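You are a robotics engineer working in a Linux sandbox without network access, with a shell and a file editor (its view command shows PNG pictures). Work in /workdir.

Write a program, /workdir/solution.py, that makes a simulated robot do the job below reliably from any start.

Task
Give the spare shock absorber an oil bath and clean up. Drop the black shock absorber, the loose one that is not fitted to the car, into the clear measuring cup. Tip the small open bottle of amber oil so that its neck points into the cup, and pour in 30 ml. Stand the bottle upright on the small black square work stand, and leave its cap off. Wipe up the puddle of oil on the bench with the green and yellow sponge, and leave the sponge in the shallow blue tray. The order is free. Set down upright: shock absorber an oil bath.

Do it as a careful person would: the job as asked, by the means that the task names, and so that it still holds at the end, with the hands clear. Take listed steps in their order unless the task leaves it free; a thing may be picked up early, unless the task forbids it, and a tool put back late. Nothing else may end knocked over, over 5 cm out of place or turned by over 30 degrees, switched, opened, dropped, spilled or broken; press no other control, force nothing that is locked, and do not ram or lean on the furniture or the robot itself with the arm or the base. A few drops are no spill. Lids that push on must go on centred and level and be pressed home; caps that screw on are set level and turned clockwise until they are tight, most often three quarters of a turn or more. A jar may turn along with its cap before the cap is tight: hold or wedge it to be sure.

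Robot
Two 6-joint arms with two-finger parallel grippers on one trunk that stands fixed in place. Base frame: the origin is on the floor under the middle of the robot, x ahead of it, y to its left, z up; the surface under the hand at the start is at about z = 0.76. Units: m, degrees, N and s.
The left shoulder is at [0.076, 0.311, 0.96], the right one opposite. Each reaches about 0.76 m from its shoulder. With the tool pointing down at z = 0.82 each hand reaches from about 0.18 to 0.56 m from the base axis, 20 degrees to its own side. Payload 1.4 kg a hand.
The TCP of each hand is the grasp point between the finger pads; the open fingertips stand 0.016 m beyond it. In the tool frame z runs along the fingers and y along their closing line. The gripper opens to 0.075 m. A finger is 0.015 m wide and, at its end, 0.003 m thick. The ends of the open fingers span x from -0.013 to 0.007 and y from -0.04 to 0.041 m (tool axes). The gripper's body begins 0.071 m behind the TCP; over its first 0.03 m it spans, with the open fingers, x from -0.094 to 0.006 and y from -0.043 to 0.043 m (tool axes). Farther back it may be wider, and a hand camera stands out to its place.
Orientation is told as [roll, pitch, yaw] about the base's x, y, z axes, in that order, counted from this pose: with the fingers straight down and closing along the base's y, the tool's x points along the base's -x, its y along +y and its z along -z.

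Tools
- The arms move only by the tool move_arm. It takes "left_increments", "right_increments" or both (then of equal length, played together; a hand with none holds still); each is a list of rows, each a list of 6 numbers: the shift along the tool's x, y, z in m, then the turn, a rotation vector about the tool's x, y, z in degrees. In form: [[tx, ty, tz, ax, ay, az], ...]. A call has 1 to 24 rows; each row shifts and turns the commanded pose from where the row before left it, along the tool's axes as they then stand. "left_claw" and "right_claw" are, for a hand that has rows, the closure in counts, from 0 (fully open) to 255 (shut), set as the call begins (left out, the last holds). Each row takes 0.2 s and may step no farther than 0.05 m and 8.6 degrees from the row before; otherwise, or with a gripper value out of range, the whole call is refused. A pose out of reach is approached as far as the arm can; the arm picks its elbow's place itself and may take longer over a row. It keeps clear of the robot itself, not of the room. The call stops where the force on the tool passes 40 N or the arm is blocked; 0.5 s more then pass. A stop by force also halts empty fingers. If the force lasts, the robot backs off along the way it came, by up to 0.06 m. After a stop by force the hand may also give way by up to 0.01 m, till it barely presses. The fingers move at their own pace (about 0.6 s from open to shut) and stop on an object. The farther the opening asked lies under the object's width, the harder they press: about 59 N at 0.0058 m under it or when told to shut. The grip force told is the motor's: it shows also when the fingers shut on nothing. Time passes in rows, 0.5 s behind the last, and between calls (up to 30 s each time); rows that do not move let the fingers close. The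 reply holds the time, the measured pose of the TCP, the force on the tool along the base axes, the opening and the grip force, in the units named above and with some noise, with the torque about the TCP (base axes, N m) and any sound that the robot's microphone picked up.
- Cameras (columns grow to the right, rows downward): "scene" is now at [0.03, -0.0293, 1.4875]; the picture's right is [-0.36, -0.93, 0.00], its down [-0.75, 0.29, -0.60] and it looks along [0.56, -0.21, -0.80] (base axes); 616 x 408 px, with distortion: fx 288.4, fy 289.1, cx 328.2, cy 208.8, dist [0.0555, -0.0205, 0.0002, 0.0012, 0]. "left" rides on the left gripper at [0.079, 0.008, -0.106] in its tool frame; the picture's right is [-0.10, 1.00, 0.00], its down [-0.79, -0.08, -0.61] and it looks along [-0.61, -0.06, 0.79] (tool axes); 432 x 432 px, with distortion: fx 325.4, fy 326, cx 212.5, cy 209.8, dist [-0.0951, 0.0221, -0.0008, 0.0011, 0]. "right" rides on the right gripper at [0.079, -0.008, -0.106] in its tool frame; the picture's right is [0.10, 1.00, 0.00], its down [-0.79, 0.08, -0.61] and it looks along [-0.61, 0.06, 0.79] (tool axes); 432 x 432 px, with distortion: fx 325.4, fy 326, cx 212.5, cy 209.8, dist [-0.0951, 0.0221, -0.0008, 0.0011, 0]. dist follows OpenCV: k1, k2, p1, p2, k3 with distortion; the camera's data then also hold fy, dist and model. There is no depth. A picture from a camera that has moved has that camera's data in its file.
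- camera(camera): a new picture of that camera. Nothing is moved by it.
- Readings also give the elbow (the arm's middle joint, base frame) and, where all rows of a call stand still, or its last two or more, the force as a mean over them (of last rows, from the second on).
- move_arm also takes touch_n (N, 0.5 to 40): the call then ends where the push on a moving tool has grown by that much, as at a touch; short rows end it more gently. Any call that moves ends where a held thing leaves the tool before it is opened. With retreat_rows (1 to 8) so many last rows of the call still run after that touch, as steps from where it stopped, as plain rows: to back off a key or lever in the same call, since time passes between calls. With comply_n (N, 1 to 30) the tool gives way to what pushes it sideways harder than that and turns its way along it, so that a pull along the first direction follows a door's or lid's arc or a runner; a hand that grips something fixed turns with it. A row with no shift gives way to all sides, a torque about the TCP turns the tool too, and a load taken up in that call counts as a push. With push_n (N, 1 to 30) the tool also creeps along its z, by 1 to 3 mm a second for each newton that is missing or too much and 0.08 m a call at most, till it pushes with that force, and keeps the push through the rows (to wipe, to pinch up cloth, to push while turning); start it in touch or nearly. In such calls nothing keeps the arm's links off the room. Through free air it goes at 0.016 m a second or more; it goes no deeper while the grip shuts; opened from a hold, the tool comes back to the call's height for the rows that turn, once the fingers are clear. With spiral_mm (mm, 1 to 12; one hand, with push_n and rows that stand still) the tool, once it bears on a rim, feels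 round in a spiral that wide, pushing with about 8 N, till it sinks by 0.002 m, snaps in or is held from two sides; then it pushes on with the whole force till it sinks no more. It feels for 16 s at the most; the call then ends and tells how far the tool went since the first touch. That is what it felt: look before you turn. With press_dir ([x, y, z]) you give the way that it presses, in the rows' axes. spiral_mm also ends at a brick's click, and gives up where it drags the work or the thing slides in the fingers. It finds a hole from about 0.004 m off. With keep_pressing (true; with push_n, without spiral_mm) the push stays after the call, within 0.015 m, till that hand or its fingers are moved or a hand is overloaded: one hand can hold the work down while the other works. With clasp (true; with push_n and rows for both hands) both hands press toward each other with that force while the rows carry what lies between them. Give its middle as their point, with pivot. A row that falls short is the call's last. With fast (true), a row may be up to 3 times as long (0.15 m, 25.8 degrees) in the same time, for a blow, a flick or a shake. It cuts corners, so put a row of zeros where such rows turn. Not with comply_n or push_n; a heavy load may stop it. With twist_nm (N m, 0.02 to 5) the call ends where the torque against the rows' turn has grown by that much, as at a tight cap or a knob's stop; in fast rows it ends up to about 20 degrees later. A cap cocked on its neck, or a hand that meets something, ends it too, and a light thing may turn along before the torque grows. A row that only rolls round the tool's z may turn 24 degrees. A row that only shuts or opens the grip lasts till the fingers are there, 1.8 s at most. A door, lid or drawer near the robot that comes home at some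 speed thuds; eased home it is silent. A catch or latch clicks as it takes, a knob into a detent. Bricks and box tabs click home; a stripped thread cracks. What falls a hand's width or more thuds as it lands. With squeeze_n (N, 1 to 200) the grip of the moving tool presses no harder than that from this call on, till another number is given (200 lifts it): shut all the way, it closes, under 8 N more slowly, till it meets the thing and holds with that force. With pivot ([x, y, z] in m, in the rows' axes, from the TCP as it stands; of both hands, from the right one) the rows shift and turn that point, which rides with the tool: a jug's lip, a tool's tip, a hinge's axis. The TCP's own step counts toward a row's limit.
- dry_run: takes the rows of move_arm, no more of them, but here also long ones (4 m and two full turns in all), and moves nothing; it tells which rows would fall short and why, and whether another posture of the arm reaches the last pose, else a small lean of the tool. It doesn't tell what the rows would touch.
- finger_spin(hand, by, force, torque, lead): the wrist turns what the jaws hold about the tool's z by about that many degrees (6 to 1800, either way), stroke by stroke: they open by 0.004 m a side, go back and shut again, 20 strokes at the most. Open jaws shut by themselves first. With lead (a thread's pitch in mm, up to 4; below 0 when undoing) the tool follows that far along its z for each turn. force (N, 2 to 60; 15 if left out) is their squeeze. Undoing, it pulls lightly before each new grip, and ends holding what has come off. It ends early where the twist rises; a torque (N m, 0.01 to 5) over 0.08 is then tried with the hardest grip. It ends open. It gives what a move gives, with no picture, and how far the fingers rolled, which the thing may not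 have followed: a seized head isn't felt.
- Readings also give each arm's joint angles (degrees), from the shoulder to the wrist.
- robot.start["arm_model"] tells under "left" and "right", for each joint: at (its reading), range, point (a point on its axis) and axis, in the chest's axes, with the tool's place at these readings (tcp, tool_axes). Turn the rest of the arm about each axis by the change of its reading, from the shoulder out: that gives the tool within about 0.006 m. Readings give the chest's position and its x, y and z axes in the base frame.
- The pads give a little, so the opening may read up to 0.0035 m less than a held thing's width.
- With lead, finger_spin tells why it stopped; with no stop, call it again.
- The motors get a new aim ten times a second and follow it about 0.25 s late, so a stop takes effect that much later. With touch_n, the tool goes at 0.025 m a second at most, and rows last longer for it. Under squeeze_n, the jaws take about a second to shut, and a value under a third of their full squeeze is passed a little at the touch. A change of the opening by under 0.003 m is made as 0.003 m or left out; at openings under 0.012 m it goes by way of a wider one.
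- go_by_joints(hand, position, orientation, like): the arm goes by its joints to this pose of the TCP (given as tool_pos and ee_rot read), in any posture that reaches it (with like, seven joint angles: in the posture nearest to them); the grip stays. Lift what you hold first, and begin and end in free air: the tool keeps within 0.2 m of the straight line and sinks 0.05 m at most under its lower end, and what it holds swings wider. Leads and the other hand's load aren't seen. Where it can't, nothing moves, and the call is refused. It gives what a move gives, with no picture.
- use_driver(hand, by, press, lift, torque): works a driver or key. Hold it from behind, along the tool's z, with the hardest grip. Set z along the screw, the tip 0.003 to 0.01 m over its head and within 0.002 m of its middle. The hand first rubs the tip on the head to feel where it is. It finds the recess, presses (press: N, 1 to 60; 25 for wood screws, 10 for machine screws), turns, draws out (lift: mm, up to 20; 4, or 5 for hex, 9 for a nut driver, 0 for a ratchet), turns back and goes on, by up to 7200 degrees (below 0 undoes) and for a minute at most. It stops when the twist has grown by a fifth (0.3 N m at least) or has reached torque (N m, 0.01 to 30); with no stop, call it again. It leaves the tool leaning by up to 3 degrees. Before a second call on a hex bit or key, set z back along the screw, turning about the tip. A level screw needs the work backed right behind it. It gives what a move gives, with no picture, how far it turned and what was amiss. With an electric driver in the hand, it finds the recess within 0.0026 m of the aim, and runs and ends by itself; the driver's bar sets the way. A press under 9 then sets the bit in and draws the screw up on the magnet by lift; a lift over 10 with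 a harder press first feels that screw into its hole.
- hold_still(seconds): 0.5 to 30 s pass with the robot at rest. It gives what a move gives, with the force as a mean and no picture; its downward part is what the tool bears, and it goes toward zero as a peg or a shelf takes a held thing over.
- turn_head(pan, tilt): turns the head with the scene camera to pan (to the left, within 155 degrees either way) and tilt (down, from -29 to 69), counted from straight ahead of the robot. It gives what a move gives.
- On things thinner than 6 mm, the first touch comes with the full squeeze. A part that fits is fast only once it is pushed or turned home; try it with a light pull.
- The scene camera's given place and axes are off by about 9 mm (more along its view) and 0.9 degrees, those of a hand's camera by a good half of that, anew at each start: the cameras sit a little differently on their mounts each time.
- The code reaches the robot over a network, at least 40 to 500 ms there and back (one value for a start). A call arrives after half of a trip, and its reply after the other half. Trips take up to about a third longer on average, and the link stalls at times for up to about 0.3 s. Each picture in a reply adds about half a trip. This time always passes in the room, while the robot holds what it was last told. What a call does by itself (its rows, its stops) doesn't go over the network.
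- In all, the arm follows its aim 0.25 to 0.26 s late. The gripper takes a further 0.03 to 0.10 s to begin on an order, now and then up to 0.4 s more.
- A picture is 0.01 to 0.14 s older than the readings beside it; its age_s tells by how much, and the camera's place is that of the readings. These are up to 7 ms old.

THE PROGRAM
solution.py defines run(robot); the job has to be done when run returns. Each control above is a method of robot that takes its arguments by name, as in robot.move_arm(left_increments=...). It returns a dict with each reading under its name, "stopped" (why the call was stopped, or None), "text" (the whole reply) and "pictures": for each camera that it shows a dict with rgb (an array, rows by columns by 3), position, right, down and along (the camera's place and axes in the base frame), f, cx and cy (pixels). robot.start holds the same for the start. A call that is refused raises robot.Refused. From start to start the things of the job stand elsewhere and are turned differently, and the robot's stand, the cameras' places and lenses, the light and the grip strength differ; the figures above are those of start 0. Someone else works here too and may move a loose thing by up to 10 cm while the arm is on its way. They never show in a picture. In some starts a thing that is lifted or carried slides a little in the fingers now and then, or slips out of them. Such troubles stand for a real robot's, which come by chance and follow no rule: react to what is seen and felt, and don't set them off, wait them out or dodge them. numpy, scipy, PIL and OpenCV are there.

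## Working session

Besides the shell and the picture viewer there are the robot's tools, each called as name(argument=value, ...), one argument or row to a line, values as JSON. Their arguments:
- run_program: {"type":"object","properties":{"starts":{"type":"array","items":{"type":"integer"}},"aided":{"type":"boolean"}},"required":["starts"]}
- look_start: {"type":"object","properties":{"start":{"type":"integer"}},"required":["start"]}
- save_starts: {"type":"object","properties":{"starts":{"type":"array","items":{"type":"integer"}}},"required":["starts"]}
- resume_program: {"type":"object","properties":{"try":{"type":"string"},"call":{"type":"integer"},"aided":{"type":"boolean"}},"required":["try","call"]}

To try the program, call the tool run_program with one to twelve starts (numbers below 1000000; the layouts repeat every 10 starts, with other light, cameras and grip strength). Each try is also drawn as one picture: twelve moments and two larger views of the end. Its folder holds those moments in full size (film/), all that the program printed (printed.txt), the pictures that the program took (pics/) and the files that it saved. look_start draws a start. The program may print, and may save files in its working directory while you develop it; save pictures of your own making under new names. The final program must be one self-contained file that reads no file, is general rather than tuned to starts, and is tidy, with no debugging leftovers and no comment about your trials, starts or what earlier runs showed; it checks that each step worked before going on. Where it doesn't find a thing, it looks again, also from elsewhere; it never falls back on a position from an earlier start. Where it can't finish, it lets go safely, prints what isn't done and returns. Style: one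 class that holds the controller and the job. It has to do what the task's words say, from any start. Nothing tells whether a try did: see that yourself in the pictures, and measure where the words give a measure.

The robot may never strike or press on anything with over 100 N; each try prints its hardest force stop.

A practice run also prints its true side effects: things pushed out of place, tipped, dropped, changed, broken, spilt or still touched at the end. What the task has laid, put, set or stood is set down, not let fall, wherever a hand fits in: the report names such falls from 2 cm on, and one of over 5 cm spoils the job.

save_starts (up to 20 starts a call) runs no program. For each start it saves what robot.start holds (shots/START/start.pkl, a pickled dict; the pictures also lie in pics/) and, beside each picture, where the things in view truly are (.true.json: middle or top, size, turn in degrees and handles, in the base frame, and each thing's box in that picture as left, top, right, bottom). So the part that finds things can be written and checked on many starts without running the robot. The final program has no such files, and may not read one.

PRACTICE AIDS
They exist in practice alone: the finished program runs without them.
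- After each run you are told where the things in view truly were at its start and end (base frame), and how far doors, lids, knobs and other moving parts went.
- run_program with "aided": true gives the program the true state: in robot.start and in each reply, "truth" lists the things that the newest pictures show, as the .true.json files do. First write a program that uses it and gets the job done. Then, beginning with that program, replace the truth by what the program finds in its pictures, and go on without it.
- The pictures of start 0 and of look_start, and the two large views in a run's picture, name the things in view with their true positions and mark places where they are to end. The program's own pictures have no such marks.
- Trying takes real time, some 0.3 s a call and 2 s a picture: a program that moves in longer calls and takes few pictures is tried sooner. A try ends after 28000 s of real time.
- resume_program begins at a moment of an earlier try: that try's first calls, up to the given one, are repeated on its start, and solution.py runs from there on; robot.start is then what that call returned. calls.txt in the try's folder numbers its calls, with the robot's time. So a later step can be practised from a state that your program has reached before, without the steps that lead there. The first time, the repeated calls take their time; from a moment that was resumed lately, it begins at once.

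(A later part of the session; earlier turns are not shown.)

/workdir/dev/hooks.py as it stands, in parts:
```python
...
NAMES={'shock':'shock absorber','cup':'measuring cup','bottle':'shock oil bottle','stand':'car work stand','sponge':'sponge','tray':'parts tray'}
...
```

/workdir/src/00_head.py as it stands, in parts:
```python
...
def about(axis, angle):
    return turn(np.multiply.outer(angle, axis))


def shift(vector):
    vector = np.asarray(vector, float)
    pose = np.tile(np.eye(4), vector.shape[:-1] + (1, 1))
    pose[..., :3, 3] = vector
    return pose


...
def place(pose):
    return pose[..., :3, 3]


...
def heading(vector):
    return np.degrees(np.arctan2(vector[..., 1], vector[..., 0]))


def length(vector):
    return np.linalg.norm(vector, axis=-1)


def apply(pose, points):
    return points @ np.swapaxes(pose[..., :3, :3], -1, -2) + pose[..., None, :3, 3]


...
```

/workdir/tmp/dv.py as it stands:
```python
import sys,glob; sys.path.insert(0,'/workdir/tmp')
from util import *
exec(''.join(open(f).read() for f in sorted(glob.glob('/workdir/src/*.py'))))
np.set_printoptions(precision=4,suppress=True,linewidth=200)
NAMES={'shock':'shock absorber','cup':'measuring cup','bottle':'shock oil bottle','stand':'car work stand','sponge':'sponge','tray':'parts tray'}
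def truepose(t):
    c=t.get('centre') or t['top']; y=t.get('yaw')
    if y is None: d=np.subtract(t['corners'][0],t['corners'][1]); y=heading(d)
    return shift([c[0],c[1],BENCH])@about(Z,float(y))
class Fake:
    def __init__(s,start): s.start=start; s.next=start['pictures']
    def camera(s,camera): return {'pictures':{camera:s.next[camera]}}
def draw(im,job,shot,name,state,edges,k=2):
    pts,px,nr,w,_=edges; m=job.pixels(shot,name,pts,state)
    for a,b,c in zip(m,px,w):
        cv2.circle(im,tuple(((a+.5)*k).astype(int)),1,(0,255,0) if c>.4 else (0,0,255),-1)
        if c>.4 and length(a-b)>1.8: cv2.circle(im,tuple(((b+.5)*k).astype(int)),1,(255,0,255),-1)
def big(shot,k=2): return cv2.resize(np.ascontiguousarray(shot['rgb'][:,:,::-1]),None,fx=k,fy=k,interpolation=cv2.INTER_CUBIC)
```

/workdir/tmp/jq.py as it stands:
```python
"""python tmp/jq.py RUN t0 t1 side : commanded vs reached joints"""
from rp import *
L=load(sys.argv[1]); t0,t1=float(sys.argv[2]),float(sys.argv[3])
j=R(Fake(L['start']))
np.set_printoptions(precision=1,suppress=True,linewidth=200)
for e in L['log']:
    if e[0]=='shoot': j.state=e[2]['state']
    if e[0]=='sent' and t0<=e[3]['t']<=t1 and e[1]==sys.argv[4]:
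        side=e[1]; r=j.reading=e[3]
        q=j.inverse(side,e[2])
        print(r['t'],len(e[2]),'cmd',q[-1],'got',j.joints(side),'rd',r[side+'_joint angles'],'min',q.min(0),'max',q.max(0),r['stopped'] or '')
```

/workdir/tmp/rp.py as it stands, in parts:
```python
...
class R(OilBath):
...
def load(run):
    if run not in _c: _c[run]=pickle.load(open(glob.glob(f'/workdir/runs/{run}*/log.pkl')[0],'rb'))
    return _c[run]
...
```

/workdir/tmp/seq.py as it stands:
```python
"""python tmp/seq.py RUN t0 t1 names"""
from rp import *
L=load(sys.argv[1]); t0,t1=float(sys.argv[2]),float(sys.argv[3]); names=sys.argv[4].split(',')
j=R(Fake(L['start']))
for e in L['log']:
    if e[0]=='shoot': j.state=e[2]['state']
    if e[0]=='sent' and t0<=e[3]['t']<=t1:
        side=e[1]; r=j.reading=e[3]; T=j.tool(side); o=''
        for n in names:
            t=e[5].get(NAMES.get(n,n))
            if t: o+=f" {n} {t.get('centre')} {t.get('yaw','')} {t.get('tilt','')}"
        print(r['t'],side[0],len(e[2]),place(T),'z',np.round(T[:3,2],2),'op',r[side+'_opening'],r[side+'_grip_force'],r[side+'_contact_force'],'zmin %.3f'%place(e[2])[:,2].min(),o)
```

View /workdir/tmp/a.png

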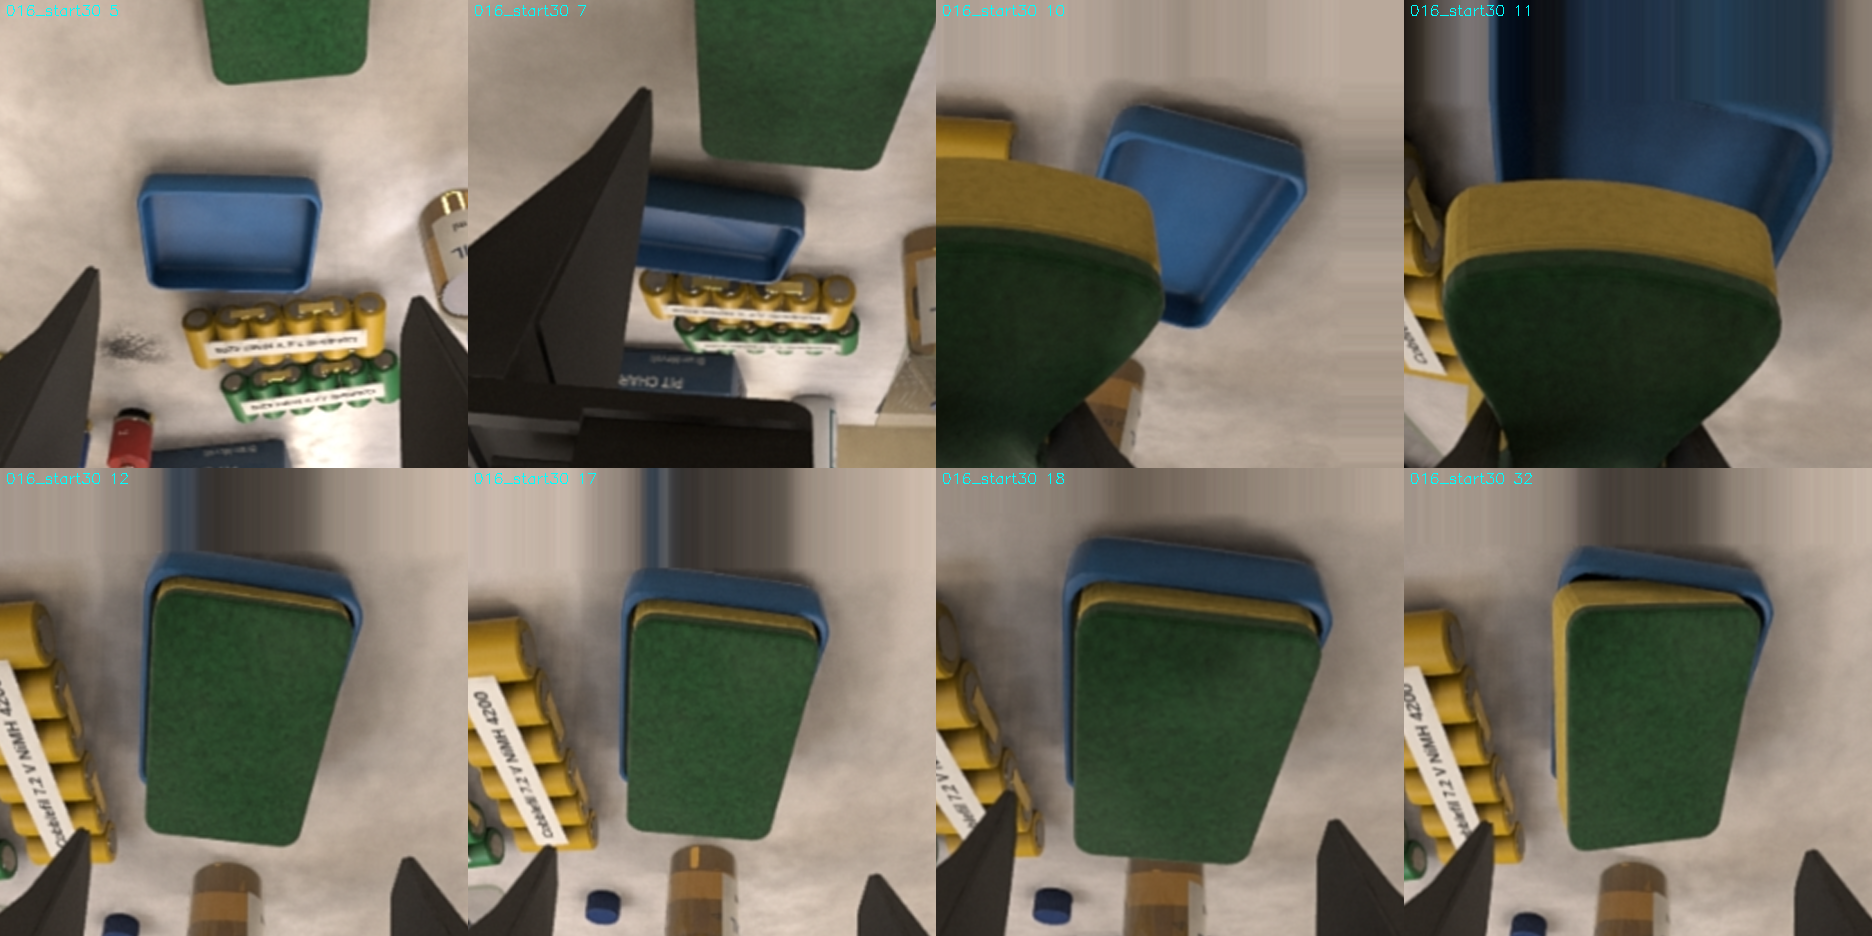

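```bash
cd /workdir/tmp && cat > rel.py <<'EOF'
from rp import *
np.set_printoptions(precision=0,suppress=True,linewidth=200)
for f in sorted(glob.glob(f'/workdir/runs/{sys.argv[1]}*/log.pkl')):
    L=pickle.load(open(f,'rb')); S=[e for e in L['log'] if e[0]=='sent' and e[1]=='right']
    for i in range(3,len(S)-1):
        if S[i-1][4]=='sponge' and S[i][4] is None and S[i][3]['right_opening']>.06 and not S[i-1][3]['stopped']:
            o=f[-10:-8]+f" {S[i][3]['t']:6.1f}"
            t0=S[i-3][5]['parts tray']
            for k in range(i-3,i+2):
                sp,tr=S[k][5]['sponge'],S[k][5]['parts tray']
                d=place(about(Z,-tr['yaw'])@shift(np.array(sp['centre'])-tr['centre']))*1000; d[2]=sp['centre'][2]*1000-776
                o+=' |%3.0f%4.0f%3.0f'%tuple(d)
            o+=' tray moved %.0f mm %.0f deg'%(length(np.array(tr['centre'])-t0['centre'])*1000,tr['yaw']-t0['yaw'])+' F'+str(S[i-1][3]['right_contact_force'])
            print(o)
print(sp,tr)
EOF
python rel.py 016
```

```text
30   77.0 |  4   2 29 |  0  -1 16 |  0  -1 16 |  0   0 11 |  0   0 11 tray moved 4 mm -2 deg F[-6.6, -1.9, 1.6]
30  133.1 |  1  -1 28 |  1  -2 16 |  1  -2 16 | -1  -1 11 | -1  -1 11 tray moved 4 mm 0 deg F[-2.1, -0.7, 1.7]
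30  187.6 |  6  -0 28 |  1  -4 16 |  2  -5 16 |  1  -1 17 |  1  -1 17 tray moved 3 mm -2 deg F[-4.7, -1.6, 1.1]
31  131.1 |  5  -3 44 |  5  -2 28 |  1   2 16 |  1   1 18 |  1  18 19 tray moved 6 mm 1 deg F[-3.1, -2.0, 1.0]
31  191.1 |  9  -2 27 |  2   2 15 |  2   3 15 |  2   2 11 |  2   2 11 tray moved 4 mm 0 deg F[-6.8, -3.9, 0.4]
31  256.0 |  6  -1 27 |  1   1 17 |  1   1 16 |  0   0 15 |  1  -2 11 tray moved 7 mm 4 deg F[-5.4, -2.6, 0.6]
31  306.0 |  4  -1 45 |  4  -2 25 |  1   1 16 |  0  -1 16 |  0  -1 16 tray moved 4 mm 1 deg F[-6.0, -2.7, 0.6]
32   68.1 |  1  -1 46 |  0   0 29 |  1   3 16 |  0   0 16 | -1  -1 16 tray moved 7 mm 1 deg F[-6.0, -1.8, 0.6]
33   66.2 | -4   2 47 | -2   0 26 | -1  -1 15 | -0  -1 11 | -0  -1 11 tray moved 4 mm -4 deg F[-5.1, -1.1, 1.3]
33  110.0 | -7  -1 23 | -1   0 10 | -1   0 10 | -1   0 11 | -1   0 11 tray moved 4 mm 3 deg F[-10.1, -3.2, 0.9]
33  151.9 | -6   0 43 | -7   1 27 | -1   0 11 | -1   0 11 | -1   0 11 tray moved 5 mm -3 deg F[-3.8, 0.3, 1.2]
33  195.7 | -9   3 43 | -6   0 27 | -2  -1 12 | -3  -1 12 | -3  -1 12 tray moved 5 mm -3 deg F[-8.3, -1.8, 0.4]
33  240.8 | -9   1 41 | -3   1 17 | -0  -1 10 | -1  -1 11 | -1  -1 11 tray moved 5 mm -2 deg F[-8.2, -1.7, 0.1]
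33  282.4 |-10   2 41 | -6   1 22 | -0  -1 10 | -0  -1 11 | -0  -1 11 tray moved 5 mm -1 deg F[-7.4, -2.9, 1.1]
34   97.5 |  4  -0 43 |  4  -0 28 |  1  -0 14 |  1  -1 11 |  1  -1 11 tray moved 12 mm -1 deg F[-7.2, -0.8, 0.1]
35  145.0 | -2   1 49 | -1   2 31 | -2   0 16 | -0   1 11 | -0   1 11 tray moved 8 mm -3 deg F[10.4, 4.7, -1.2]
36   73.7 |  3   0 30 |  4  -0 14 |  4  -0 14 |  3   0 12 |  3   0 12 tray moved 6 mm -2 deg F[-7.5, 0.1, 1.4]
36  127.7 |  4  -1 29 |  4   0 14 |  4   0 14 |  4   0 12 |  4   0 12 tray moved 5 mm -3 deg F[-6.3, -0.7, 0.9]
36  174.2 |  4  -1 29 |  3  -1 14 |  3  -1 14 |  3  -1 12 |  3  -1 12 tray moved 4 mm -2 deg F[-6.9, 0.6, 1.1]
36  230.7 |  4   0 28 |  4   3 16 |  5   2 15 |  3   1 11 |  3   1 11 tray moved 6 mm -2 deg F[-0.6, 0.2, 0.4]
37   75.9 |  1  -2 43 | -2   0 29 | -1   3 15 |  0  -1 16 |  0  -1 16 tray moved 6 mm -2 deg F[-3.1, -1.6, 2.6]
37  134.7 | -3  -0 43 | -4   1 28 | -0   1 14 |  1   1 11 |  1   1 11 tray moved 4 mm 0 deg F[-4.1, -0.8, 0.6]
38  166.0 | -2   4 45 | -1  -3 25 | -0  -1 14 |  0   0 11 |  0   0 11 tray moved 4 mm -3 deg F[-6.0, -0.7, 1.4]
38  225.6 |  1   4 47 | -0   2 30 | -4   1 17 | -1   0 11 | -1   0 11 tray moved 7 mm -1 deg F[-4.3, -0.4, -0.1]
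39  134.2 |  2   1 26 |  0  -1 15 |  0  -1 14 |  0   0 11 | -1  -9 18 tray moved 5 mm 0 deg F[-6.5, 0.5, 0.4]
39  174.4 |  2  -1 46 |  3  -1 28 |  1  -3 16 |  0   1 16 |  0   1 16 tray moved 6 mm -3 deg F[-7.8, 1.1, -0.2]
39  230.2 |  4  -0 26 |  2  -4 16 |  1  -3 16 |  0   0 16 |  0   1 16 tray moved 5 mm -2 deg F[-7.0, -0.3, 1.4]
39  282.7 |  3   1 26 |  1  -2 16 |  1  -2 16 |  0   1 16 |  0   1 16 tray moved 4 mm -1 deg F[-8.6, 0.0, 2.5]
39  321.8 |  2   0 30 |  1  -2 16 |  1  -3 16 |  1   1 16 | -0   9 18 tray moved 12 mm 0 deg F[-7.9, 0.3, 0.9]
39  373.4 |  7  -3 37 |  7  -3 21 | -0  -1 10 | -0  -2 11 |  0  -1 11 tray moved 6 mm 2 deg F[-4.2, -0.1, 1.6]
{'name': 'sponge', 'centre': [0.567, -0.316, 0.787], 'corners': [[0.614, -0.286, 0.783], [0.56, -0.261, 0.782], [0.521, -0.346, 0.792], [0.575, -0.371, 0.792]], 'top_z': 0.81, 't': 375.9} {'name': 'parts tray', 'centre': [0.566, -0.316, 0.77], 'size': [0.1, 0.075, 0.02], 'yaw': 64.0, 'tilt': 0, 'foot_top_z': [0.76, 0.78], 't': 375.9}
```

```bash
cd /workdir/tmp && cat > rel.py <<'EOF'
from rp import *
np.set_printoptions(precision=0,suppress=True,linewidth=200)
for f in sorted(glob.glob(f'/workdir/runs/{sys.argv[1]}*/log.pkl')):
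    L=pickle.load(open(f,'rb')); S=[e for e in L['log'] if e[0]=='sent' and e[1]=='right']
    for i in range(3,len(S)-1):
        if S[i-1][4]=='sponge' and S[i][4] is None and S[i][3]['right_opening']>.06 and not S[i-1][3]['stopped']:
            o=f[-10:-8]+f" {S[i][3]['t']:6.1f}"
            t0=S[i-3][5]['parts tray']
            for k in (i-2,i-1,i+1):
                sp,tr=S[k][5]['sponge'],S[k][5]['parts tray']
                c=apply(about(Z,-tr['yaw']),np.array(sp['corners'])-tr['centre'])*1000; c[:,2]-=6
                c=c[np.argsort(heading(c))]
                o+=' |'+' '.join('(%3.0f%4.0f%3.0f)'%tuple(x) for x in c) if k>i else ' |'+' '.join('%3.0f'%x[2] for x in c)
            o+=' mv %.0f'%(length(np.array(tr['centre'])-t0['centre'])*1000)
            print(o)
print(S[0][5]['sponge'])
EOF
python rel.py 016; python rel.py 015;  python rel.py 014
```

```text
30   77.0 |  4   7   6  26 |  4   7   6  26 |(-45 -31 16) ( 48 -29  6) ( 46  31  6) (-47  29 16) mv 4
30  133.1 |  4   8   6  26 |  4   8   6   0 |(-46 -32 16) ( 47 -31  6) ( 46  29  6) (-47  28 16) mv 4
30  187.6 |  6   8   6  25 |  6   8   6   0 |(-40 -37  6) ( 48 -29 20) ( 42  35 28) (-47  28 13) mv 3
31  131.1 | 25  18  33  16 | 24   5   9   6 |(-38 -20 28) ( 50  -4 32) ( 40  57 11) (-48  40  8) mv 6
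31  191.1 | 24   7   8   5 | 24   7   8   5 |(-44 -28 16) ( 49 -27  7) ( 48  32  7) (-45  31 16) mv 4
31  256.0 | 27   7   7   4 |  2   7   7   4 |(-46 -31 16) ( 46 -32  6) ( 47  27  6) (-46  28 16) mv 7
31  306.0 | 23  16  30  13 | 24   5   9   5 |(-46 -31 15) ( 42 -36 28) ( 47  29 17) (-41  33  4) mv 4
32   68.1 | 25  19  33  16 | 15   6   7   5 |(-47 -30 14) ( 41 -35 28) ( 47  28 18) (-41  35  5) mv 7
33   66.2 | 16  23  14  31 |  7  -1   0   7 |(-46 -33  6) ( 47 -29 16) ( 44  31 16) (-48  27  7) mv 4
33  110.0 |  7  19  18   6 |  7  18  18   6 |(-48 -28  7) ( 44 -33 16) ( 47  27 16) (-46  32  6) mv 4
33  151.9 | 18  22  12  32 |  7  18  17   8 |(-46 -32  6) ( 47 -28 16) ( 44  32 16) (-49  28  7) mv 5
33  195.7 | 17  23  13  32 |  7  18  18   8 |(-47 -32  7) ( 45 -28 16) ( 42  32 16) (-51  27  8) mv 5
33  240.8 |  6  15   5  21 |  6  18  18   7 |(-46 -33  6) ( 47 -29 16) ( 45  31 16) (-49  27  7) mv 5
33  282.4 | 34  20  10  26 |  4  17  18   6 |(-46 -32  6) ( 47 -30 16) ( 46  30 16) (-47  28  7) mv 5
34   97.5 | 13  32  43  25 | -2   6   6  25 |(-46 -32 16) ( 47 -31  6) ( 47  28  6) (-47  28 16) mv 12
35  145.0 | 46  28  19  39 |  7   2   4   8 |(-49 -26  7) ( 45 -31 16) ( 47  29 16) (-45  33  6) mv 8
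36   73.7 | 23   8   7  22 | 23   8   7  22 |(-43 -32 16) ( 50 -28  8) ( 48  32  7) (-45  29 16) mv 6
36  127.7 | -2   8   7  -3 | -2   8   7  -3 |(-42 -32 16) ( 51 -28  8) ( 48  32  7) (-45  28 16) mv 5
36  174.2 | -1   8   7  -2 | -1   8   7  -2 |(-42 -32 16) ( 50 -29  8) ( 49  30  7) (-45  28 16) mv 4
36  230.7 |  1   8   8   0 |  0   8   8   0 |(-42 -32 16) ( 52 -26  8) ( 47  33  7) (-45  28 16) mv 6
37   75.9 | 19  25  16  34 |  6  25   5   7 |(-41 -35 28) ( 47 -31 14) ( 42  33  4) (-46  29 18) mv 6
37  134.7 | 17  23  15  34 |  6  22   0   7 |(-46 -28  6) ( 47 -29 16) ( 46  31 16) (-46  31  6) mv 4
38  166.0 | 14  23  12  29 |  6  -2  -2   7 |(-45 -31  6) ( 47 -29 16) ( 45  30 16) (-47  28  7) mv 4
38  225.6 | 19  27  18  33 |  8   2   5   8 |(-46 -32  6) ( 47 -28 16) ( 44  32 16) (-48  28  7) mv 7
39  134.2 |  0   8   6  24 | -1   7   6  -2 |(-46 -40  8) ( 43 -43 20) ( 44  22 28) (-45  24 15) mv 5
39  174.4 | 14  33  18  24 |  5   9   5  24 |(-41 -34  4) ( 48 -27 18) ( 41  37 28) (-47  30 14) mv 6
39  230.2 |  5   8   6  26 |  5   7   6   1 |(-41 -34  4) ( 48 -28 18) ( 41  36 28) (-47  29 14) mv 5
39  282.7 |  5   8   6   0 |  5   7   6   1 |(-40 -35  4) ( 49 -26 18) ( 40  38 28) (-48  29 13) mv 4
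39  321.8 |  5   8   6   1 |  5   7   6   1 |(-43 -26 13) ( 45 -20 29) ( 42  44 23) (-46  39  8) mv 12
39  373.4 |  8  22  36  21 |  6   6   5  17 |(-45 -32 16) ( 48 -30  7) ( 47  30  6) (-47  27 16) mv 6
{'name': 'sponge', 'centre': [0.426, -0.165, 0.776], 'corners': [[0.467, -0.201, 0.763], [0.443, -0.114, 0.777], [0.385, -0.13, 0.763], [0.409, -0.216, 0.763]], 'top_z': 0.792, 't': 3.6}
t0  358.8 | -5   6   6  20 | -7   6   6  18 |(-46 -37  7) ( 42 -44 23) ( 45  21 29) (-42  28 13) mv 3
{'name': 'sponge', 'centre': [0.434, -0.069, 0.776], 'corners': [[0.486, -0.083, 0.763], [0.467, -0.026, 0.763], [0.382, -0.055, 0.777], [0.401, -0.112, 0.763]], 'top_z': 0.792, 't': 2.5}Traceback (most recent call last):
  File "/workdir/tmp/rel.py", line 4, in <module>
    L=pickle.load(open(f,'rb')); S=[e for e in L['log'] if e[0]=='sent' and e[1]=='right']
                                                           ~^^^
KeyError: 0
```

```bash
cd /workdir/tmp && cat > wp.py <<'EOF'
from rp import *
for f in sorted(glob.glob(f'/workdir/runs/{sys.argv[1]}*/log.pkl')):
    L=pickle.load(open(f,'rb')); j=R(Fake(L['start'])); prev=None
    for e in L['log']:
        if e[0]=='shoot': sn=e[2]
        if e[0]=='sent' and e[1]=='right':
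            if e[4]=='sponge' and prev is not None and e[5]['sponge']['centre'][2]<.7785 and prev[5]['sponge']['centre'][2]<.7785 and len(e[2])>6:
                pd=sn['puddle']; p=place(e[2]); d=p[np.argmax(length(p-p[0]))]-p[0]; u=d/length(d); s0=np.array(prev[5]['sponge']['centre'])
                rel=(pd-s0)@u; v=np.cross(Z,u); lat=(pd-s0)@v
                print(f[-10:-8],e[3]['t'],'rows',len(p),'len %.0f'%(length(d)*1000),'puddle along %.0f..%.0f  across %.0f..%.0f'%(rel.min()*1000,rel.max()*1000,lat.min()*1000,lat.max()*1000),'z',s0[2],e[5]['sponge']['centre'][2],'moved %.0f'%(1000*(np.array(e[5]['sponge']['centre'])-s0)@u),e[3]['right_contact_force'])
            prev=e
EOF
python wp.py 016; grep -n -i -E "laid|wipe" ../runs/016_start32/printed.txt; python seq.py 016_start32 44 54 sponge | cut -c1-170
```

```text
30 57.8 rows 20 len 72 puddle along 3..60  across -37..27 z 0.777 0.777 moved 70 [6.9, 6.1, -0.5]
31 110.7 rows 15 len 55 puddle along 18..76  across -22..26 z 0.778 0.778 moved 48 [5.0, 1.7, -0.1]
31 237.2 rows 10 len 30 puddle along 33..43  across -4..8 z 0.777 0.778 moved 30 [-4.9, -5.7, 0.8]
32 51.7 rows 9 len 25 puddle along -31..36  across -17..32 z 0.777 0.778 moved 27 [-4.8, -5.6, 0.7]
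33 50.8 rows 22 len 28 puddle along -12..46  across -23..40 z 0.777 0.778 moved 27 [-5.4, -6.6, 1.3]
34 76.9 rows 20 len 74 puddle along -10..48  across -29..33 z 0.778 0.777 moved 71 [5.5, 4.3, 0.1]
35 127.2 rows 19 len 73 puddle along 18..73  across -25..37 z 0.778 0.778 moved 73 [3.0, 1.4, 0.7]
36 53.7 rows 24 len 72 puddle along 18..81  across -32..19 z 0.777 0.777 moved 26 [-8.5, -8.9, 2.7]
36 56.3 rows 10 len 41 puddle along -9..55  across -28..22 z 0.777 0.777 moved 49 [-5.1, -5.6, 1.1]
37 57.9 rows 19 len 74 puddle along 14..70  across -26..36 z 0.777 0.777 moved 71 [2.3, 1.8, 0.8]
38 149.7 rows 19 len 72 puddle along 13..71  across -35..28 z 0.777 0.778 moved 71 [8.6, 9.2, -1.0]
39 115.3 rows 19 len 72 puddle along 8..75  across -28..18 z 0.778 0.778 moved 74 [-4.8, -5.2, 1.2]
47.4 r 13 [0.5065 0.0396 0.8248] z [ 0.43  0.25 -0.87] op 0.041 5.8 [0.0, 0.3, 1.0] zmin 0.821  sponge [0.516, 0.047, 0.808]  
49.3 r 6 [0.5092 0.0389 0.7923] z [ 0.44  0.25 -0.86] op 0.041 6.0 [-8.6, -5.9, 2.8] zmin 0.787  sponge [0.518, 0.048, 0.777]  
51.7 r 9 [0.4942 0.066  0.7942] z [ 0.44  0.25 -0.86] op 0.041 5.3 [-4.8, -5.6, 0.7] zmin 0.790  sponge [0.505, 0.072, 0.778]  
53.3 r 5 [0.4931 0.0667 0.8313] z [ 0.43  0.25 -0.87] op 0.041 5.4 [-0.3, -0.7, -2.8] zmin 0.818  sponge [0.502, 0.074, 0.813]  
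```

```bash
cd /workdir/tmp && python seq.py 016_start31 450 530 shock | awk '$2=="l"' | cut -c1-190; python jq.py 016_start31 452 462 left | cut -c1-230; awk '/== bathe_shock/{f=1} f' ../runs/016_start31/out.txt | grep -v -E "^     (sponge|stand|tray|bottle|cup)" | cut -c1-170 | head -50
```

```text
453.0 l 14 [0.2548 0.4956 1.0291] z [-0.   -0.01 -1.  ] op 0.075 0.0 [-0.3, -0.2, 0.1] zmin 0.984  shock [0.545, 0.268, 0.768] -149.0 0
456.5 l 14 [0.545  0.2773 0.8845] z [ 0.1   0.03 -0.99] op 0.075 0.1 [-11.0, 0.6, -2.0] zmin 0.889  shock [0.545, 0.268, 0.768] -149.0 0
457.8 l 1 [0.5488 0.2799 0.8869] z [ 0.12  0.04 -0.99] op 0.04 0.1 [-7.6, -0.2, -0.6] zmin 0.889  shock [0.545, 0.268, 0.768] -149.0 0
460.1 l 9 [0.5533 0.2894 0.7849] z [ 0.02  0.04 -1.  ] op 0.04 0.2 [-8.0, 0.7, -6.3] zmin 0.830  shock [0.545, 0.268, 0.768] -149.0 0
461.1 l 1 [0.5646 0.2893 0.7959] z [ 0.08  0.04 -1.  ] op 0.075 0.0 [14.4, -0.5, -2.3] zmin 0.788  shock [0.545, 0.268, 0.768] -149.0 0
462.9 l 6 [0.573  0.2891 0.8792] z [ 0.24  0.04 -0.97] op 0.075 0.0 [10.5, -0.9, 0.5] zmin 0.815  shock [0.545, 0.268, 0.768] -149.0 0
466.6 l 15 [0.2426 0.5002 1.027 ] z [ 0.09  0.01 -1.  ] op 0.075 0.0 [2.8, 2.2, 1.4] zmin 0.900  shock [0.545, 0.268, 0.768] -149.0 0
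474.8 l 14 [0.463  0.163  0.9804] z [ 0.33 -0.07 -0.94] op 0.075 0.0 [-5.4, 3.3, -2.3] zmin 0.972  shock [0.545, 0.268, 0.768] -149.0 0
478.4 l 14 [0.2415 0.4955 1.023 ] z [ 0.09 -0.02 -1.  ] op 0.075 0.0 [2.3, 1.9, 1.4] zmin 0.994  shock [0.545, 0.268, 0.768] -149.0 0
481.9 l 14 [0.5623 0.2793 0.9018] z [ 0.23  0.04 -0.97] op 0.075 0.0 [-13.9, 1.2, -2.7] zmin 0.882  shock [0.545, 0.268, 0.768] -149.0 0
483.2 l 1 [0.5654 0.2802 0.9048] z [ 0.25  0.04 -0.97] op 0.04 0.1 [-4.2, 0.1, -0.4] zmin 0.882  shock [0.545, 0.268, 0.768] -149.0 0
485.8 l 10 [0.5648 0.2888 0.8409] z [ 0.17  0.04 -0.99] op 0.04 0.0 [-5.1, -0.9, -0.7] zmin 0.815  shock [0.545, 0.268, 0.768] -149.0 0
488.6 l 9 [0.5727 0.2899 0.7924] z [ 0.15  0.04 -0.99] op 0.04 0.0 [-8.6, -0.5, 0.3] zmin 0.766  shock [0.545, 0.268, 0.768] -149.0 0
489.6 l 2 [0.573  0.2895 0.7927] z [ 0.15  0.03 -0.99] op 0.04 0.1 [-0.5, -0.3, 0.7] zmin 0.768  shock [0.545, 0.268, 0.768] -149.0 0
490.6 l 2 [0.5728 0.2886 0.7937] z [ 0.15  0.04 -0.99] op 0.04 0.0 [-9.5, 0.1, 0.5] zmin 0.768  shock [0.545, 0.268, 0.768] -149.0 0
491.6 l 2 [0.5733 0.2903 0.7938] z [ 0.15  0.04 -0.99] op 0.04 0.0 [-6.7, 0.2, 1.0] zmin 0.768  shock [0.545, 0.268, 0.768] -149.0 0
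494.6 l 1 [0.5709 0.292  0.788 ] z [ 0.14  0.04 -0.99] op 0.0 27.5 [2.0, 0.0, -0.1] zmin 0.768  shock [0.546, 0.266, 0.768] -150.0 0
495.8 l 1 [0.5708 0.292  0.7901] z [ 0.14  0.04 -0.99] op 0.075 0.1 [-2.1, 0.9, -0.8] zmin 0.768  shock [0.546, 0.266, 0.768] -150.0 0
497.8 l 7 [0.58   0.2921 0.8763] z [ 0.25  0.04 -0.97] op 0.075 0.0 [1.2, -0.5, -2.0] zmin 0.791  shock [0.546, 0.266, 0.768] -150.0 0
501.4 l 15 [0.2431 0.5001 1.0251] z [ 0.09 -0.   -1.  ] op 0.075 0.0 [2.6, 1.9, 2.0] zmin 0.895  shock [0.546, 0.266, 0.768] -150.0 0
509.7 l 14 [0.4669 0.1624 0.9798] z [ 0.33 -0.07 -0.94] op 0.075 0.0 [-1.9, 0.1, -0.7] zmin 0.966  shock [0.546, 0.266, 0.768] -150.0 0
513.3 l 14 [0.2461 0.4979 1.0289] z [ 0.11 -0.   -0.99] op 0.075 0.1 [4.5, 1.4, 2.3] zmin 0.988  shock [0.546, 0.266, 0.768] -150.0 0
516.8 l 14 [0.5601 0.2772 0.9029] z [ 0.22  0.03 -0.98] op 0.075 0.0 [-8.7, 1.4, -2.2] zmin 0.881  shock [0.546, 0.266, 0.768] -150.0 0
518.1 l 1 [0.5601 0.2797 0.9033] z [ 0.22  0.04 -0.98] op 0.04 0.1 [3.9, 0.0, 1.8] zmin 0.881  shock [0.546, 0.266, 0.768] -150.0 0
520.7 l 10 [0.5628 0.2858 0.8394] z [ 0.14  0.03 -0.99] op 0.04 0.0 [-9.7, 0.5, -0.4] zmin 0.816  shock [0.546, 0.266, 0.768] -150.0 0
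523.2 l 8 [0.5687 0.2883 0.7907] z [ 0.14  0.04 -0.99] op 0.04 0.0 [-8.1, -0.3, -0.3] zmin 0.765  shock [0.546, 0.266, 0.768] -150.0 0
524.2 l 2 [0.5725 0.2884 0.7967] z [ 0.15  0.04 -0.99] op 0.04 0.0 [-9.0, -0.8, 0.1] zmin 0.769  shock [0.546, 0.266, 0.768] -150.0 0
525.2 l 2 [0.563  0.289  0.7856] z [ 0.11  0.03 -0.99] op 0.04 0.0 [-5.1, -0.9, -0.2] zmin 0.763  shock [0.546, 0.266, 0.768] -150.0 0
526.2 l 2 [0.5651 0.2876 0.7866] z [ 0.12  0.03 -0.99] op 0.04 0.0 [-6.1, 0.1, -0.3] zmin 0.766  shock [0.546, 0.266, 0.768] -150.0 0
529.2 l 1 [0.564  0.2885 0.7826] z [ 0.12  0.04 -0.99] op 0.0068 18.5 [-1.2, -1.0, -0.4] zmin 0.766  shock [0.545, 0.265, 0.768] -153.0 1
453.0 14 cmd [39.3  6.9 71.1 98.4 -1.7 44.5] got [38.3  8.7 69.3 98.4 -1.1 43.1] rd [-38.3, 8.7, 0.0, 83.2, 84.6, 88.9, -43.1] min [-15.6   6.9  51.5  80.9  -1.7   6.7] max [39.3 29.8 71.1 98.4 -1.4 44.5] 
456.5 14 cmd [ -2.6  59.9  20.7  90.    0.9 -20.8] got [ -2.5  61.3  17.6  91.3   1.2 -20.9] rd [2.5, 61.3, 0.0, 31.5, 77.5, 91.2, 20.9] min [ -2.6  13.   20.7  90.   -0.9 -20.8] max [35.2 59.9 65.4 97.8  0.9 38.3] 
457.8 1 cmd [ -2.6  59.9  20.7  90.    0.9 -20.8] got [ -2.5  61.1  17.9  91.    1.2 -20.8] rd [2.6, 61.4, 0.0, 31.2, 77.5, 91.2, 20.8] min [ -2.6  59.9  20.7  90.    0.9 -20.8] max [ -2.6  59.9  20.7  90.    0.9 -20.8] 
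460.1 9 cmd [ -1.3  74.6   5.3  92.3   0.6 -19.7] got [ -1.5  75.1  14.   86.3   1.2 -20.2] rd [1.5, 75.3, 0.0, 27.4, 72.7, 91.2, 20.2] min [ -2.2  62.8   5.3  89.2   0.6 -20.4] max [ -1.3  74.6  16.9  92.3   0.9 -19.7] stopped in
461.1 1 cmd [ -1.5  75.1  14.   86.3   1.2 -20.2] got [ -1.5  72.1  17.1  82.7   1.1 -20.2] rd [1.5, 72.1, 0.0, 30.9, 68.9, 91.1, 20.1] min [ -1.5  75.1  14.   86.3   1.2 -20.2] max [ -1.5  75.1  14.   86.3   1.2 -20.2] 
== bathe_shock 453.0
#93 left t=456.5
     left ok q0.82 s0.06 u0.06 
     shock ok q0.66 s0.45 u29.95 e(8 15 0) y-7
  STOPPED stopped in row 6 (left hand): the force on the tool passed its limit at 40 N (the readings are from after the stop); the commanded pose is now the measured one
  TROUBLE RuntimeError('the left arm was stopped: stopped in row 6 (left hand): the force on the tool passed its limit at 40 N (the readings are from after the stop); the
== regroup 460.1
#94 scene t=467.8
  search tray (0.01, array([ 0.5152, -0.0785])) None
  SEARCH WRONG tray False [0.576, -0.102, 0.77]
     shock ok q0.90 s0.18 u3.08 e(4 14 0) y-7
#95 scene t=469.4
  search tray (0.02, array([ 0.5167, -0.0806])) (0.02, array([ 0.5483, -0.0669]))
  SEARCH WRONG tray False [0.576, -0.102, 0.77]
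#96 scene t=471.0
  search tray (0.19, array([ 0.8575, -0.4988])) (0.18, array([ 0.8588, -0.3126]))
  SEARCH WRONG tray False [0.576, -0.102, 0.77]
#97 left t=474.8
== bathe_shock 478.4
#98 left t=481.9
     left ok q0.80 s0.07 u0.07 
     shock ok q0.72 s0.13 u7.25 e(2 14 0) y-8
#99 left t=485.8
     left ok q0.90 s0.05 u0.05 
     shock ok q0.62 s0.10 u6.00 e(0 15 0) y-8
  grasping shock e(0 15 0) y-8 [0.545, 0.268, 0.768] 0 tool [0.5737 0.2896 0.7946] open 0.04 [-6.7, 0.2, 1.0]
  TROUBLE RuntimeError('the fingers missed the shock')
== regroup 494.6
#100 scene t=502.7
  search tray (0.02, array([ 0.5491, -0.0616])) (0.01, array([ 0.5191, -0.0675]))
  SEARCH WRONG tray False [0.576, -0.102, 0.77]
     shock ok q0.88 s0.05 u0.48 e(-1 16 0) y-7
#101 scene t=504.2
  search tray (0.03, array([ 0.544 , -0.0633])) (0.02, array([ 0.5178, -0.0801]))
  SEARCH WRONG tray False [0.576, -0.102, 0.77]
#102 scene t=505.9
  search tray (0.2, array([ 0.8575, -0.4987])) (0.17, array([ 0.8588, -0.3125]))
  SEARCH WRONG tray False [0.576, -0.102, 0.77]
#103 left t=509.7
== bathe_shock 513.3
#104 left t=516.8
     left ok q0.80 s0.06 u0.06 
     shock ok q0.71 s0.02 u1.67 e(-2 16 0) y-7
#105 left t=520.7
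     left ok q0.91 s0.04 u0.04 
     shock ok q0.56 s0.13 u1.96 e(-3 16 0) y-7
  grasping shock e(-3 16 0) y-7 [0.546, 0.266, 0.768] 0 tool [0.5656 0.2874 0.7869] open 0.04 [-6.1, 0.1, -0.3]
#106 left t=531.0
     shock ok q0.80 s0.49 u14.07 e(-4 14 -0)
#107 left t=536.1
```

```bash
cd /workdir/tmp && cat > mv.py <<'EOF'
"""list every call in which a thing that is not held moved"""
from rp import *
for f in sorted(glob.glob(f'/workdir/runs/{sys.argv[1]}*/log.pkl')):
    L=pickle.load(open(f,'rb')); last={}; steps=[]
    for l in open(f.replace('log.pkl','out.txt')):
        if l.startswith('=='): steps.append((float(l.split()[-1]),l.split()[1]))
    prev=None; o=[]
    for e in L['log']:
        if e[0]=='sent':
            for n,full in NAMES.items():
                t=e[5].get(full)
                if not t: continue
                c=np.array(t.get('centre') or t['top'])
                if n in last and n not in sys.argv[2:]:
                    d=length(c-last[n])
                    if d>.0016 and n not in(e[4],prev and prev[4]) and n not in sn['holder']: o.append('%s %.0fmm@%.0f(%s,%s%s)'%(n,d*1000,e[3]['t'],[s for a,s in steps if a<e[3]['t']][-1],e[1][0],len(e[2])))
                last[n]=c
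            prev=e
        if e[0]=='shoot': sn=e[2]
        elif not last: sn={'holder':{}}
    print(f.split('/')[-2],'; '.join(o))
EOF
sed -i 's/prev=None; o=\[\]/prev=None; o=[]; sn={"holder":{}}/' mv.py; python mv.py 016 sponge tray
```

```text
016_start30 stand 25mm@7(regroup,l13); stand 25mm@15(calibrate,l19); stand 25mm@27(calibrate,l16); stand 25mm@31(calibrate,r14); stand 25mm@64(stow_sponge,r14); stand 25mm@66(stow_sponge,r6); stand 25mm@87(regroup,r17); stand 25mm@97(regroup,l15); stand 25mm@101(regroup,l14); stand 25mm@105(stow_sponge,r15); stand 25mm@142(regroup,r16); stand 25mm@152(regroup,l14); stand 25mm@156(regroup,l14); stand 25mm@163(stow_sponge,r8); stand 25mm@197(regroup,r16); stand 25mm@204(pour,l23); stand 25mm@224(regroup,l24); stand 25mm@232(pour,l23); stand 25mm@313(regroup,l19); stand 25mm@320(bathe_shock,l24); stand 25mm@362(regroup,l15)
016_start31 stand 25mm@12(calibrate,l18); stand 25mm@22(calibrate,l13); stand 25mm@26(calibrate,r16); stand 25mm@48(regroup,r18); stand 25mm@54(wipe,r17); stand 25mm@68(regroup,r18); stand 25mm@74(wipe,r17); stand 25mm@88(regroup,r18); stand 25mm@93(wipe,r17); stand 25mm@140(regroup,r19); stand 25mm@146(stow_sponge,r19); stand 25mm@160(regroup,r20); stand 25mm@166(stow_sponge,r19); stand 25mm@200(regroup,r19); stand 25mm@209(regroup,l15); stand 25mm@212(regroup,l14); stand 25mm@217(wipe,r20); stand 25mm@265(regroup,r20); stand 25mm@273(regroup,l14); stand 25mm@277(regroup,l14); stand 25mm@282(stow_sponge,r20); stand 25mm@315(regroup,r19); stand 25mm@323(regroup,l14); stand 25mm@327(regroup,l14); stand 25mm@331(stow_sponge,r19); stand 25mm@345(regroup,r19); stand 25mm@353(regroup,l14); stand 25mm@357(regroup,l14); stand 25mm@362(pour,l22); cup 2mm@400(pour,l7); stand 25mm@441(regroup,l18); stand 25mm@449(regroup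,l14); stand 25mm@453(regroup,l14); stand 25mm@456(bathe_shock,l14); stand 25mm@467(regroup,l15); stand 25mm@475(regroup,l14); stand 25mm@478(regroup,l14); stand 25mm@482(bathe_shock,l14); shock 2mm@495(bathe_shock,l1); stand 25mm@501(regroup,l15); stand 25mm@510(regroup,l14); stand 25mm@513(regroup,l14); stand 25mm@517(bathe_shock,l14); stand 25mm@556(regroup,l13); stand 25mm@564(regroup,l15); stand 25mm@568(regroup,l14)
016_start32 stand 25mm@7(regroup,l11); stand 25mm@15(calibrate,l18); stand 25mm@25(calibrate,l14); stand 25mm@29(calibrate,r14); stand 25mm@77(regroup,r17); stand 25mm@83(pour,l22); stand 25mm@167(regroup,l19); stand 25mm@172(bathe_shock,l15); stand 25mm@207(regroup,l14)
016_start33 stand 25mm@7(regroup,l12); stand 25mm@14(calibrate,l16); stand 25mm@24(calibrate,l14); stand 25mm@28(calibrate,r14); stand 25mm@74(regroup,r15); stand 25mm@82(regroup,l14); stand 25mm@86(regroup,l14); stand 25mm@89(stow_sponge,r16); stand 25mm@118(regroup,r16); stand 25mm@126(regroup,l14); stand 25mm@130(regroup,l14); stand 25mm@133(stow_sponge,r15); stand 25mm@160(regroup,r16); stand 25mm@168(regroup,l14); stand 25mm@172(regroup,l14); stand 25mm@175(stow_sponge,r16); stand 25mm@204(regroup,r17); stand 25mm@212(regroup,l14); stand 25mm@216(regroup,l14); stand 25mm@220(stow_sponge,r16); stand 25mm@249(regroup,r16); stand 25mm@257(regroup,l14); stand 25mm@260(regroup,l14); stand 25mm@264(stow_sponge,r16); stand 25mm@290(regroup,r16); stand 25mm@298(regroup,l14); stand 25mm@302(regroup,l14); cup 54mm@307(pour,l20); stand 25mm@307(pour,l20); bottle 2mm@316(pour,l1); stand 25mm@424(regroup,l18); stand 25mm@432(regroup,l14); stand 25mm@436(regroup,l14); stand 25mm@440(bathe_shock,l17); cup 3mm@465(bathe_shock,l1); stand 25mm@474(regroup,l13); stand 25mm@482(regroup,l14); stand 25mm@485(regroup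,l14)
016_start34 stand 25mm@12(calibrate,l19); stand 25mm@24(calibrate,l16); stand 25mm@27(calibrate,r14); stand 25mm@52(regroup,r17); stand 25mm@58(wipe,r18); stand 25mm@108(regroup,r21); stand 25mm@115(pour,l23); cup 4mm@156(pour,l7); stand 25mm@202(regroup,l21); stand 25mm@207(bathe_shock,l14); shock 77mm@211(bathe_shock,l8); stand 25mm@219(regroup,l15); stand 25mm@227(bathe_shock,l24); stand 25mm@270(regroup,l16)
016_start35 stand 25mm@16(calibrate,l18); stand 25mm@28(calibrate,l14); stand 25mm@32(calibrate,r16); stand 25mm@56(regroup,r20); stand 25mm@63(wipe,r18); stand 25mm@78(regroup,r20); stand 25mm@85(wipe,r18); stand 25mm@101(regroup,r20); stand 25mm@108(wipe,r18); stand 25mm@155(regroup,r17); stand 25mm@162(pour,l22); cup 2mm@206(pour,l9); cup 13mm@210(pour,l13); cup 27mm@212(pour,l15); cup 16mm@233(pour,l20); cup 17mm@234(regroup,l24); cup 14mm@241(pour,l5)
016_start36 stand 25mm@13(calibrate,l20); stand 25mm@24(calibrate,l16); stand 25mm@27(calibrate,r14); stand 25mm@82(regroup,r16); stand 25mm@90(regroup,l15); stand 25mm@94(regroup,l14); stand 25mm@98(regroup,r16); stand 25mm@102(regroup,r16); stand 25mm@106(stow_sponge,r16); stand 25mm@136(regroup,r15); stand 25mm@144(regroup,l14); stand 25mm@148(regroup,l14); stand 25mm@152(stow_sponge,r16); stand 25mm@182(regroup,r15); stand 25mm@191(regroup,l14); stand 25mm@194(regroup,l14); stand 25mm@198(regroup,r16); stand 25mm@202(regroup,r16); stand 25mm@206(stow_sponge,r16); stand 25mm@239(regroup,r16); stand 25mm@246(pour,l23); cup 8mm@273(pour,l9); stand 25mm@338(regroup,l21)
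016_start37 stand 25mm@8(regroup,l14); stand 25mm@18(calibrate,l18); stand 25mm@29(calibrate,l15); stand 25mm@32(calibrate,r14); stand 25mm@84(regroup,r14); stand 25mm@93(regroup,l14); stand 25mm@97(regroup,l14); stand 25mm@101(regroup,r16); stand 25mm@105(regroup,r16); stand 25mm@109(stow_sponge,r15); stand 25mm@123(stow_sponge,r9); stand 25mm@126(stow_sponge,r10); stand 25mm@143(regroup,r14); stand 25mm@150(pour,l24); stand 25mm@225(regroup,l19); stand 25mm@232(bathe_shock,l24); stand 25mm@270(regroup,l15)
016_start38 stand 25mm@8(regroup,l12); stand 25mm@15(calibrate,l16); stand 25mm@26(calibrate,l13); stand 25mm@30(calibrate,r15); stand 25mm@55(regroup,r22); stand 25mm@62(wipe,r22); stand 25mm@79(regroup,r22); stand 25mm@85(wipe,r22); stand 25mm@100(regroup,r22); stand 25mm@106(wipe,r22); stand 25mm@121(regroup,r22); stand 25mm@128(wipe,r22); stand 25mm@156(stow_sponge,r16); stand 25mm@240(pour,l20); stand 25mm@323(regroup,l17); stand 25mm@330(bathe_shock,l20); stand 25mm@366(regroup,l13)
016_start39 stand 25mm@12(calibrate,l19); stand 25mm@23(calibrate,l15); stand 25mm@26(calibrate,r12); stand 25mm@50(regroup,r19); stand 25mm@56(wipe,r19); stand 25mm@70(regroup,r19); stand 25mm@76(wipe,r19); stand 25mm@90(regroup,r19); stand 25mm@96(wipe,r19); stand 25mm@121(stow_sponge,r15); stand 25mm@126(stow_sponge,r5); stand 25mm@139(regroup,r6); stand 25mm@168(stow_sponge,r5); stand 25mm@177(stow_sponge,r9); stand 25mm@191(regroup,l14); stand 25mm@194(regroup,l14); stand 25mm@198(regroup,r16); stand 25mm@202(regroup,r16); stand 25mm@246(regroup,l14); stand 25mm@250(regroup,l14); stand 25mm@254(regroup,r16); stand 25mm@258(regroup,r16); stand 25mm@338(regroup,l14); stand 25mm@342(regroup,l14); stand 25mm@346(regroup,r16); stand 25mm@350(regroup,r16); stand 25mm@389(regroup,l14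); stand 25mm@393(regroup,l14); stand 25mm@397(regroup,r16); stand 25mm@401(regroup,r16); stand 25mm@406(pour,l24); stand 25mm@488(regroup,l20); stand 25mm@496(regroup,l14); stand 25mm@500(regroup,l14); stand 25mm@504(regroup,r16); stand 25mm@508(regroup,r16); stand 25mm@512(bathe_shock,l17); shock 2mm@523(bathe_shock,l1); cup 6mm@534(bathe_shock,l1); stand 25mm@546(regroup,l15)
```

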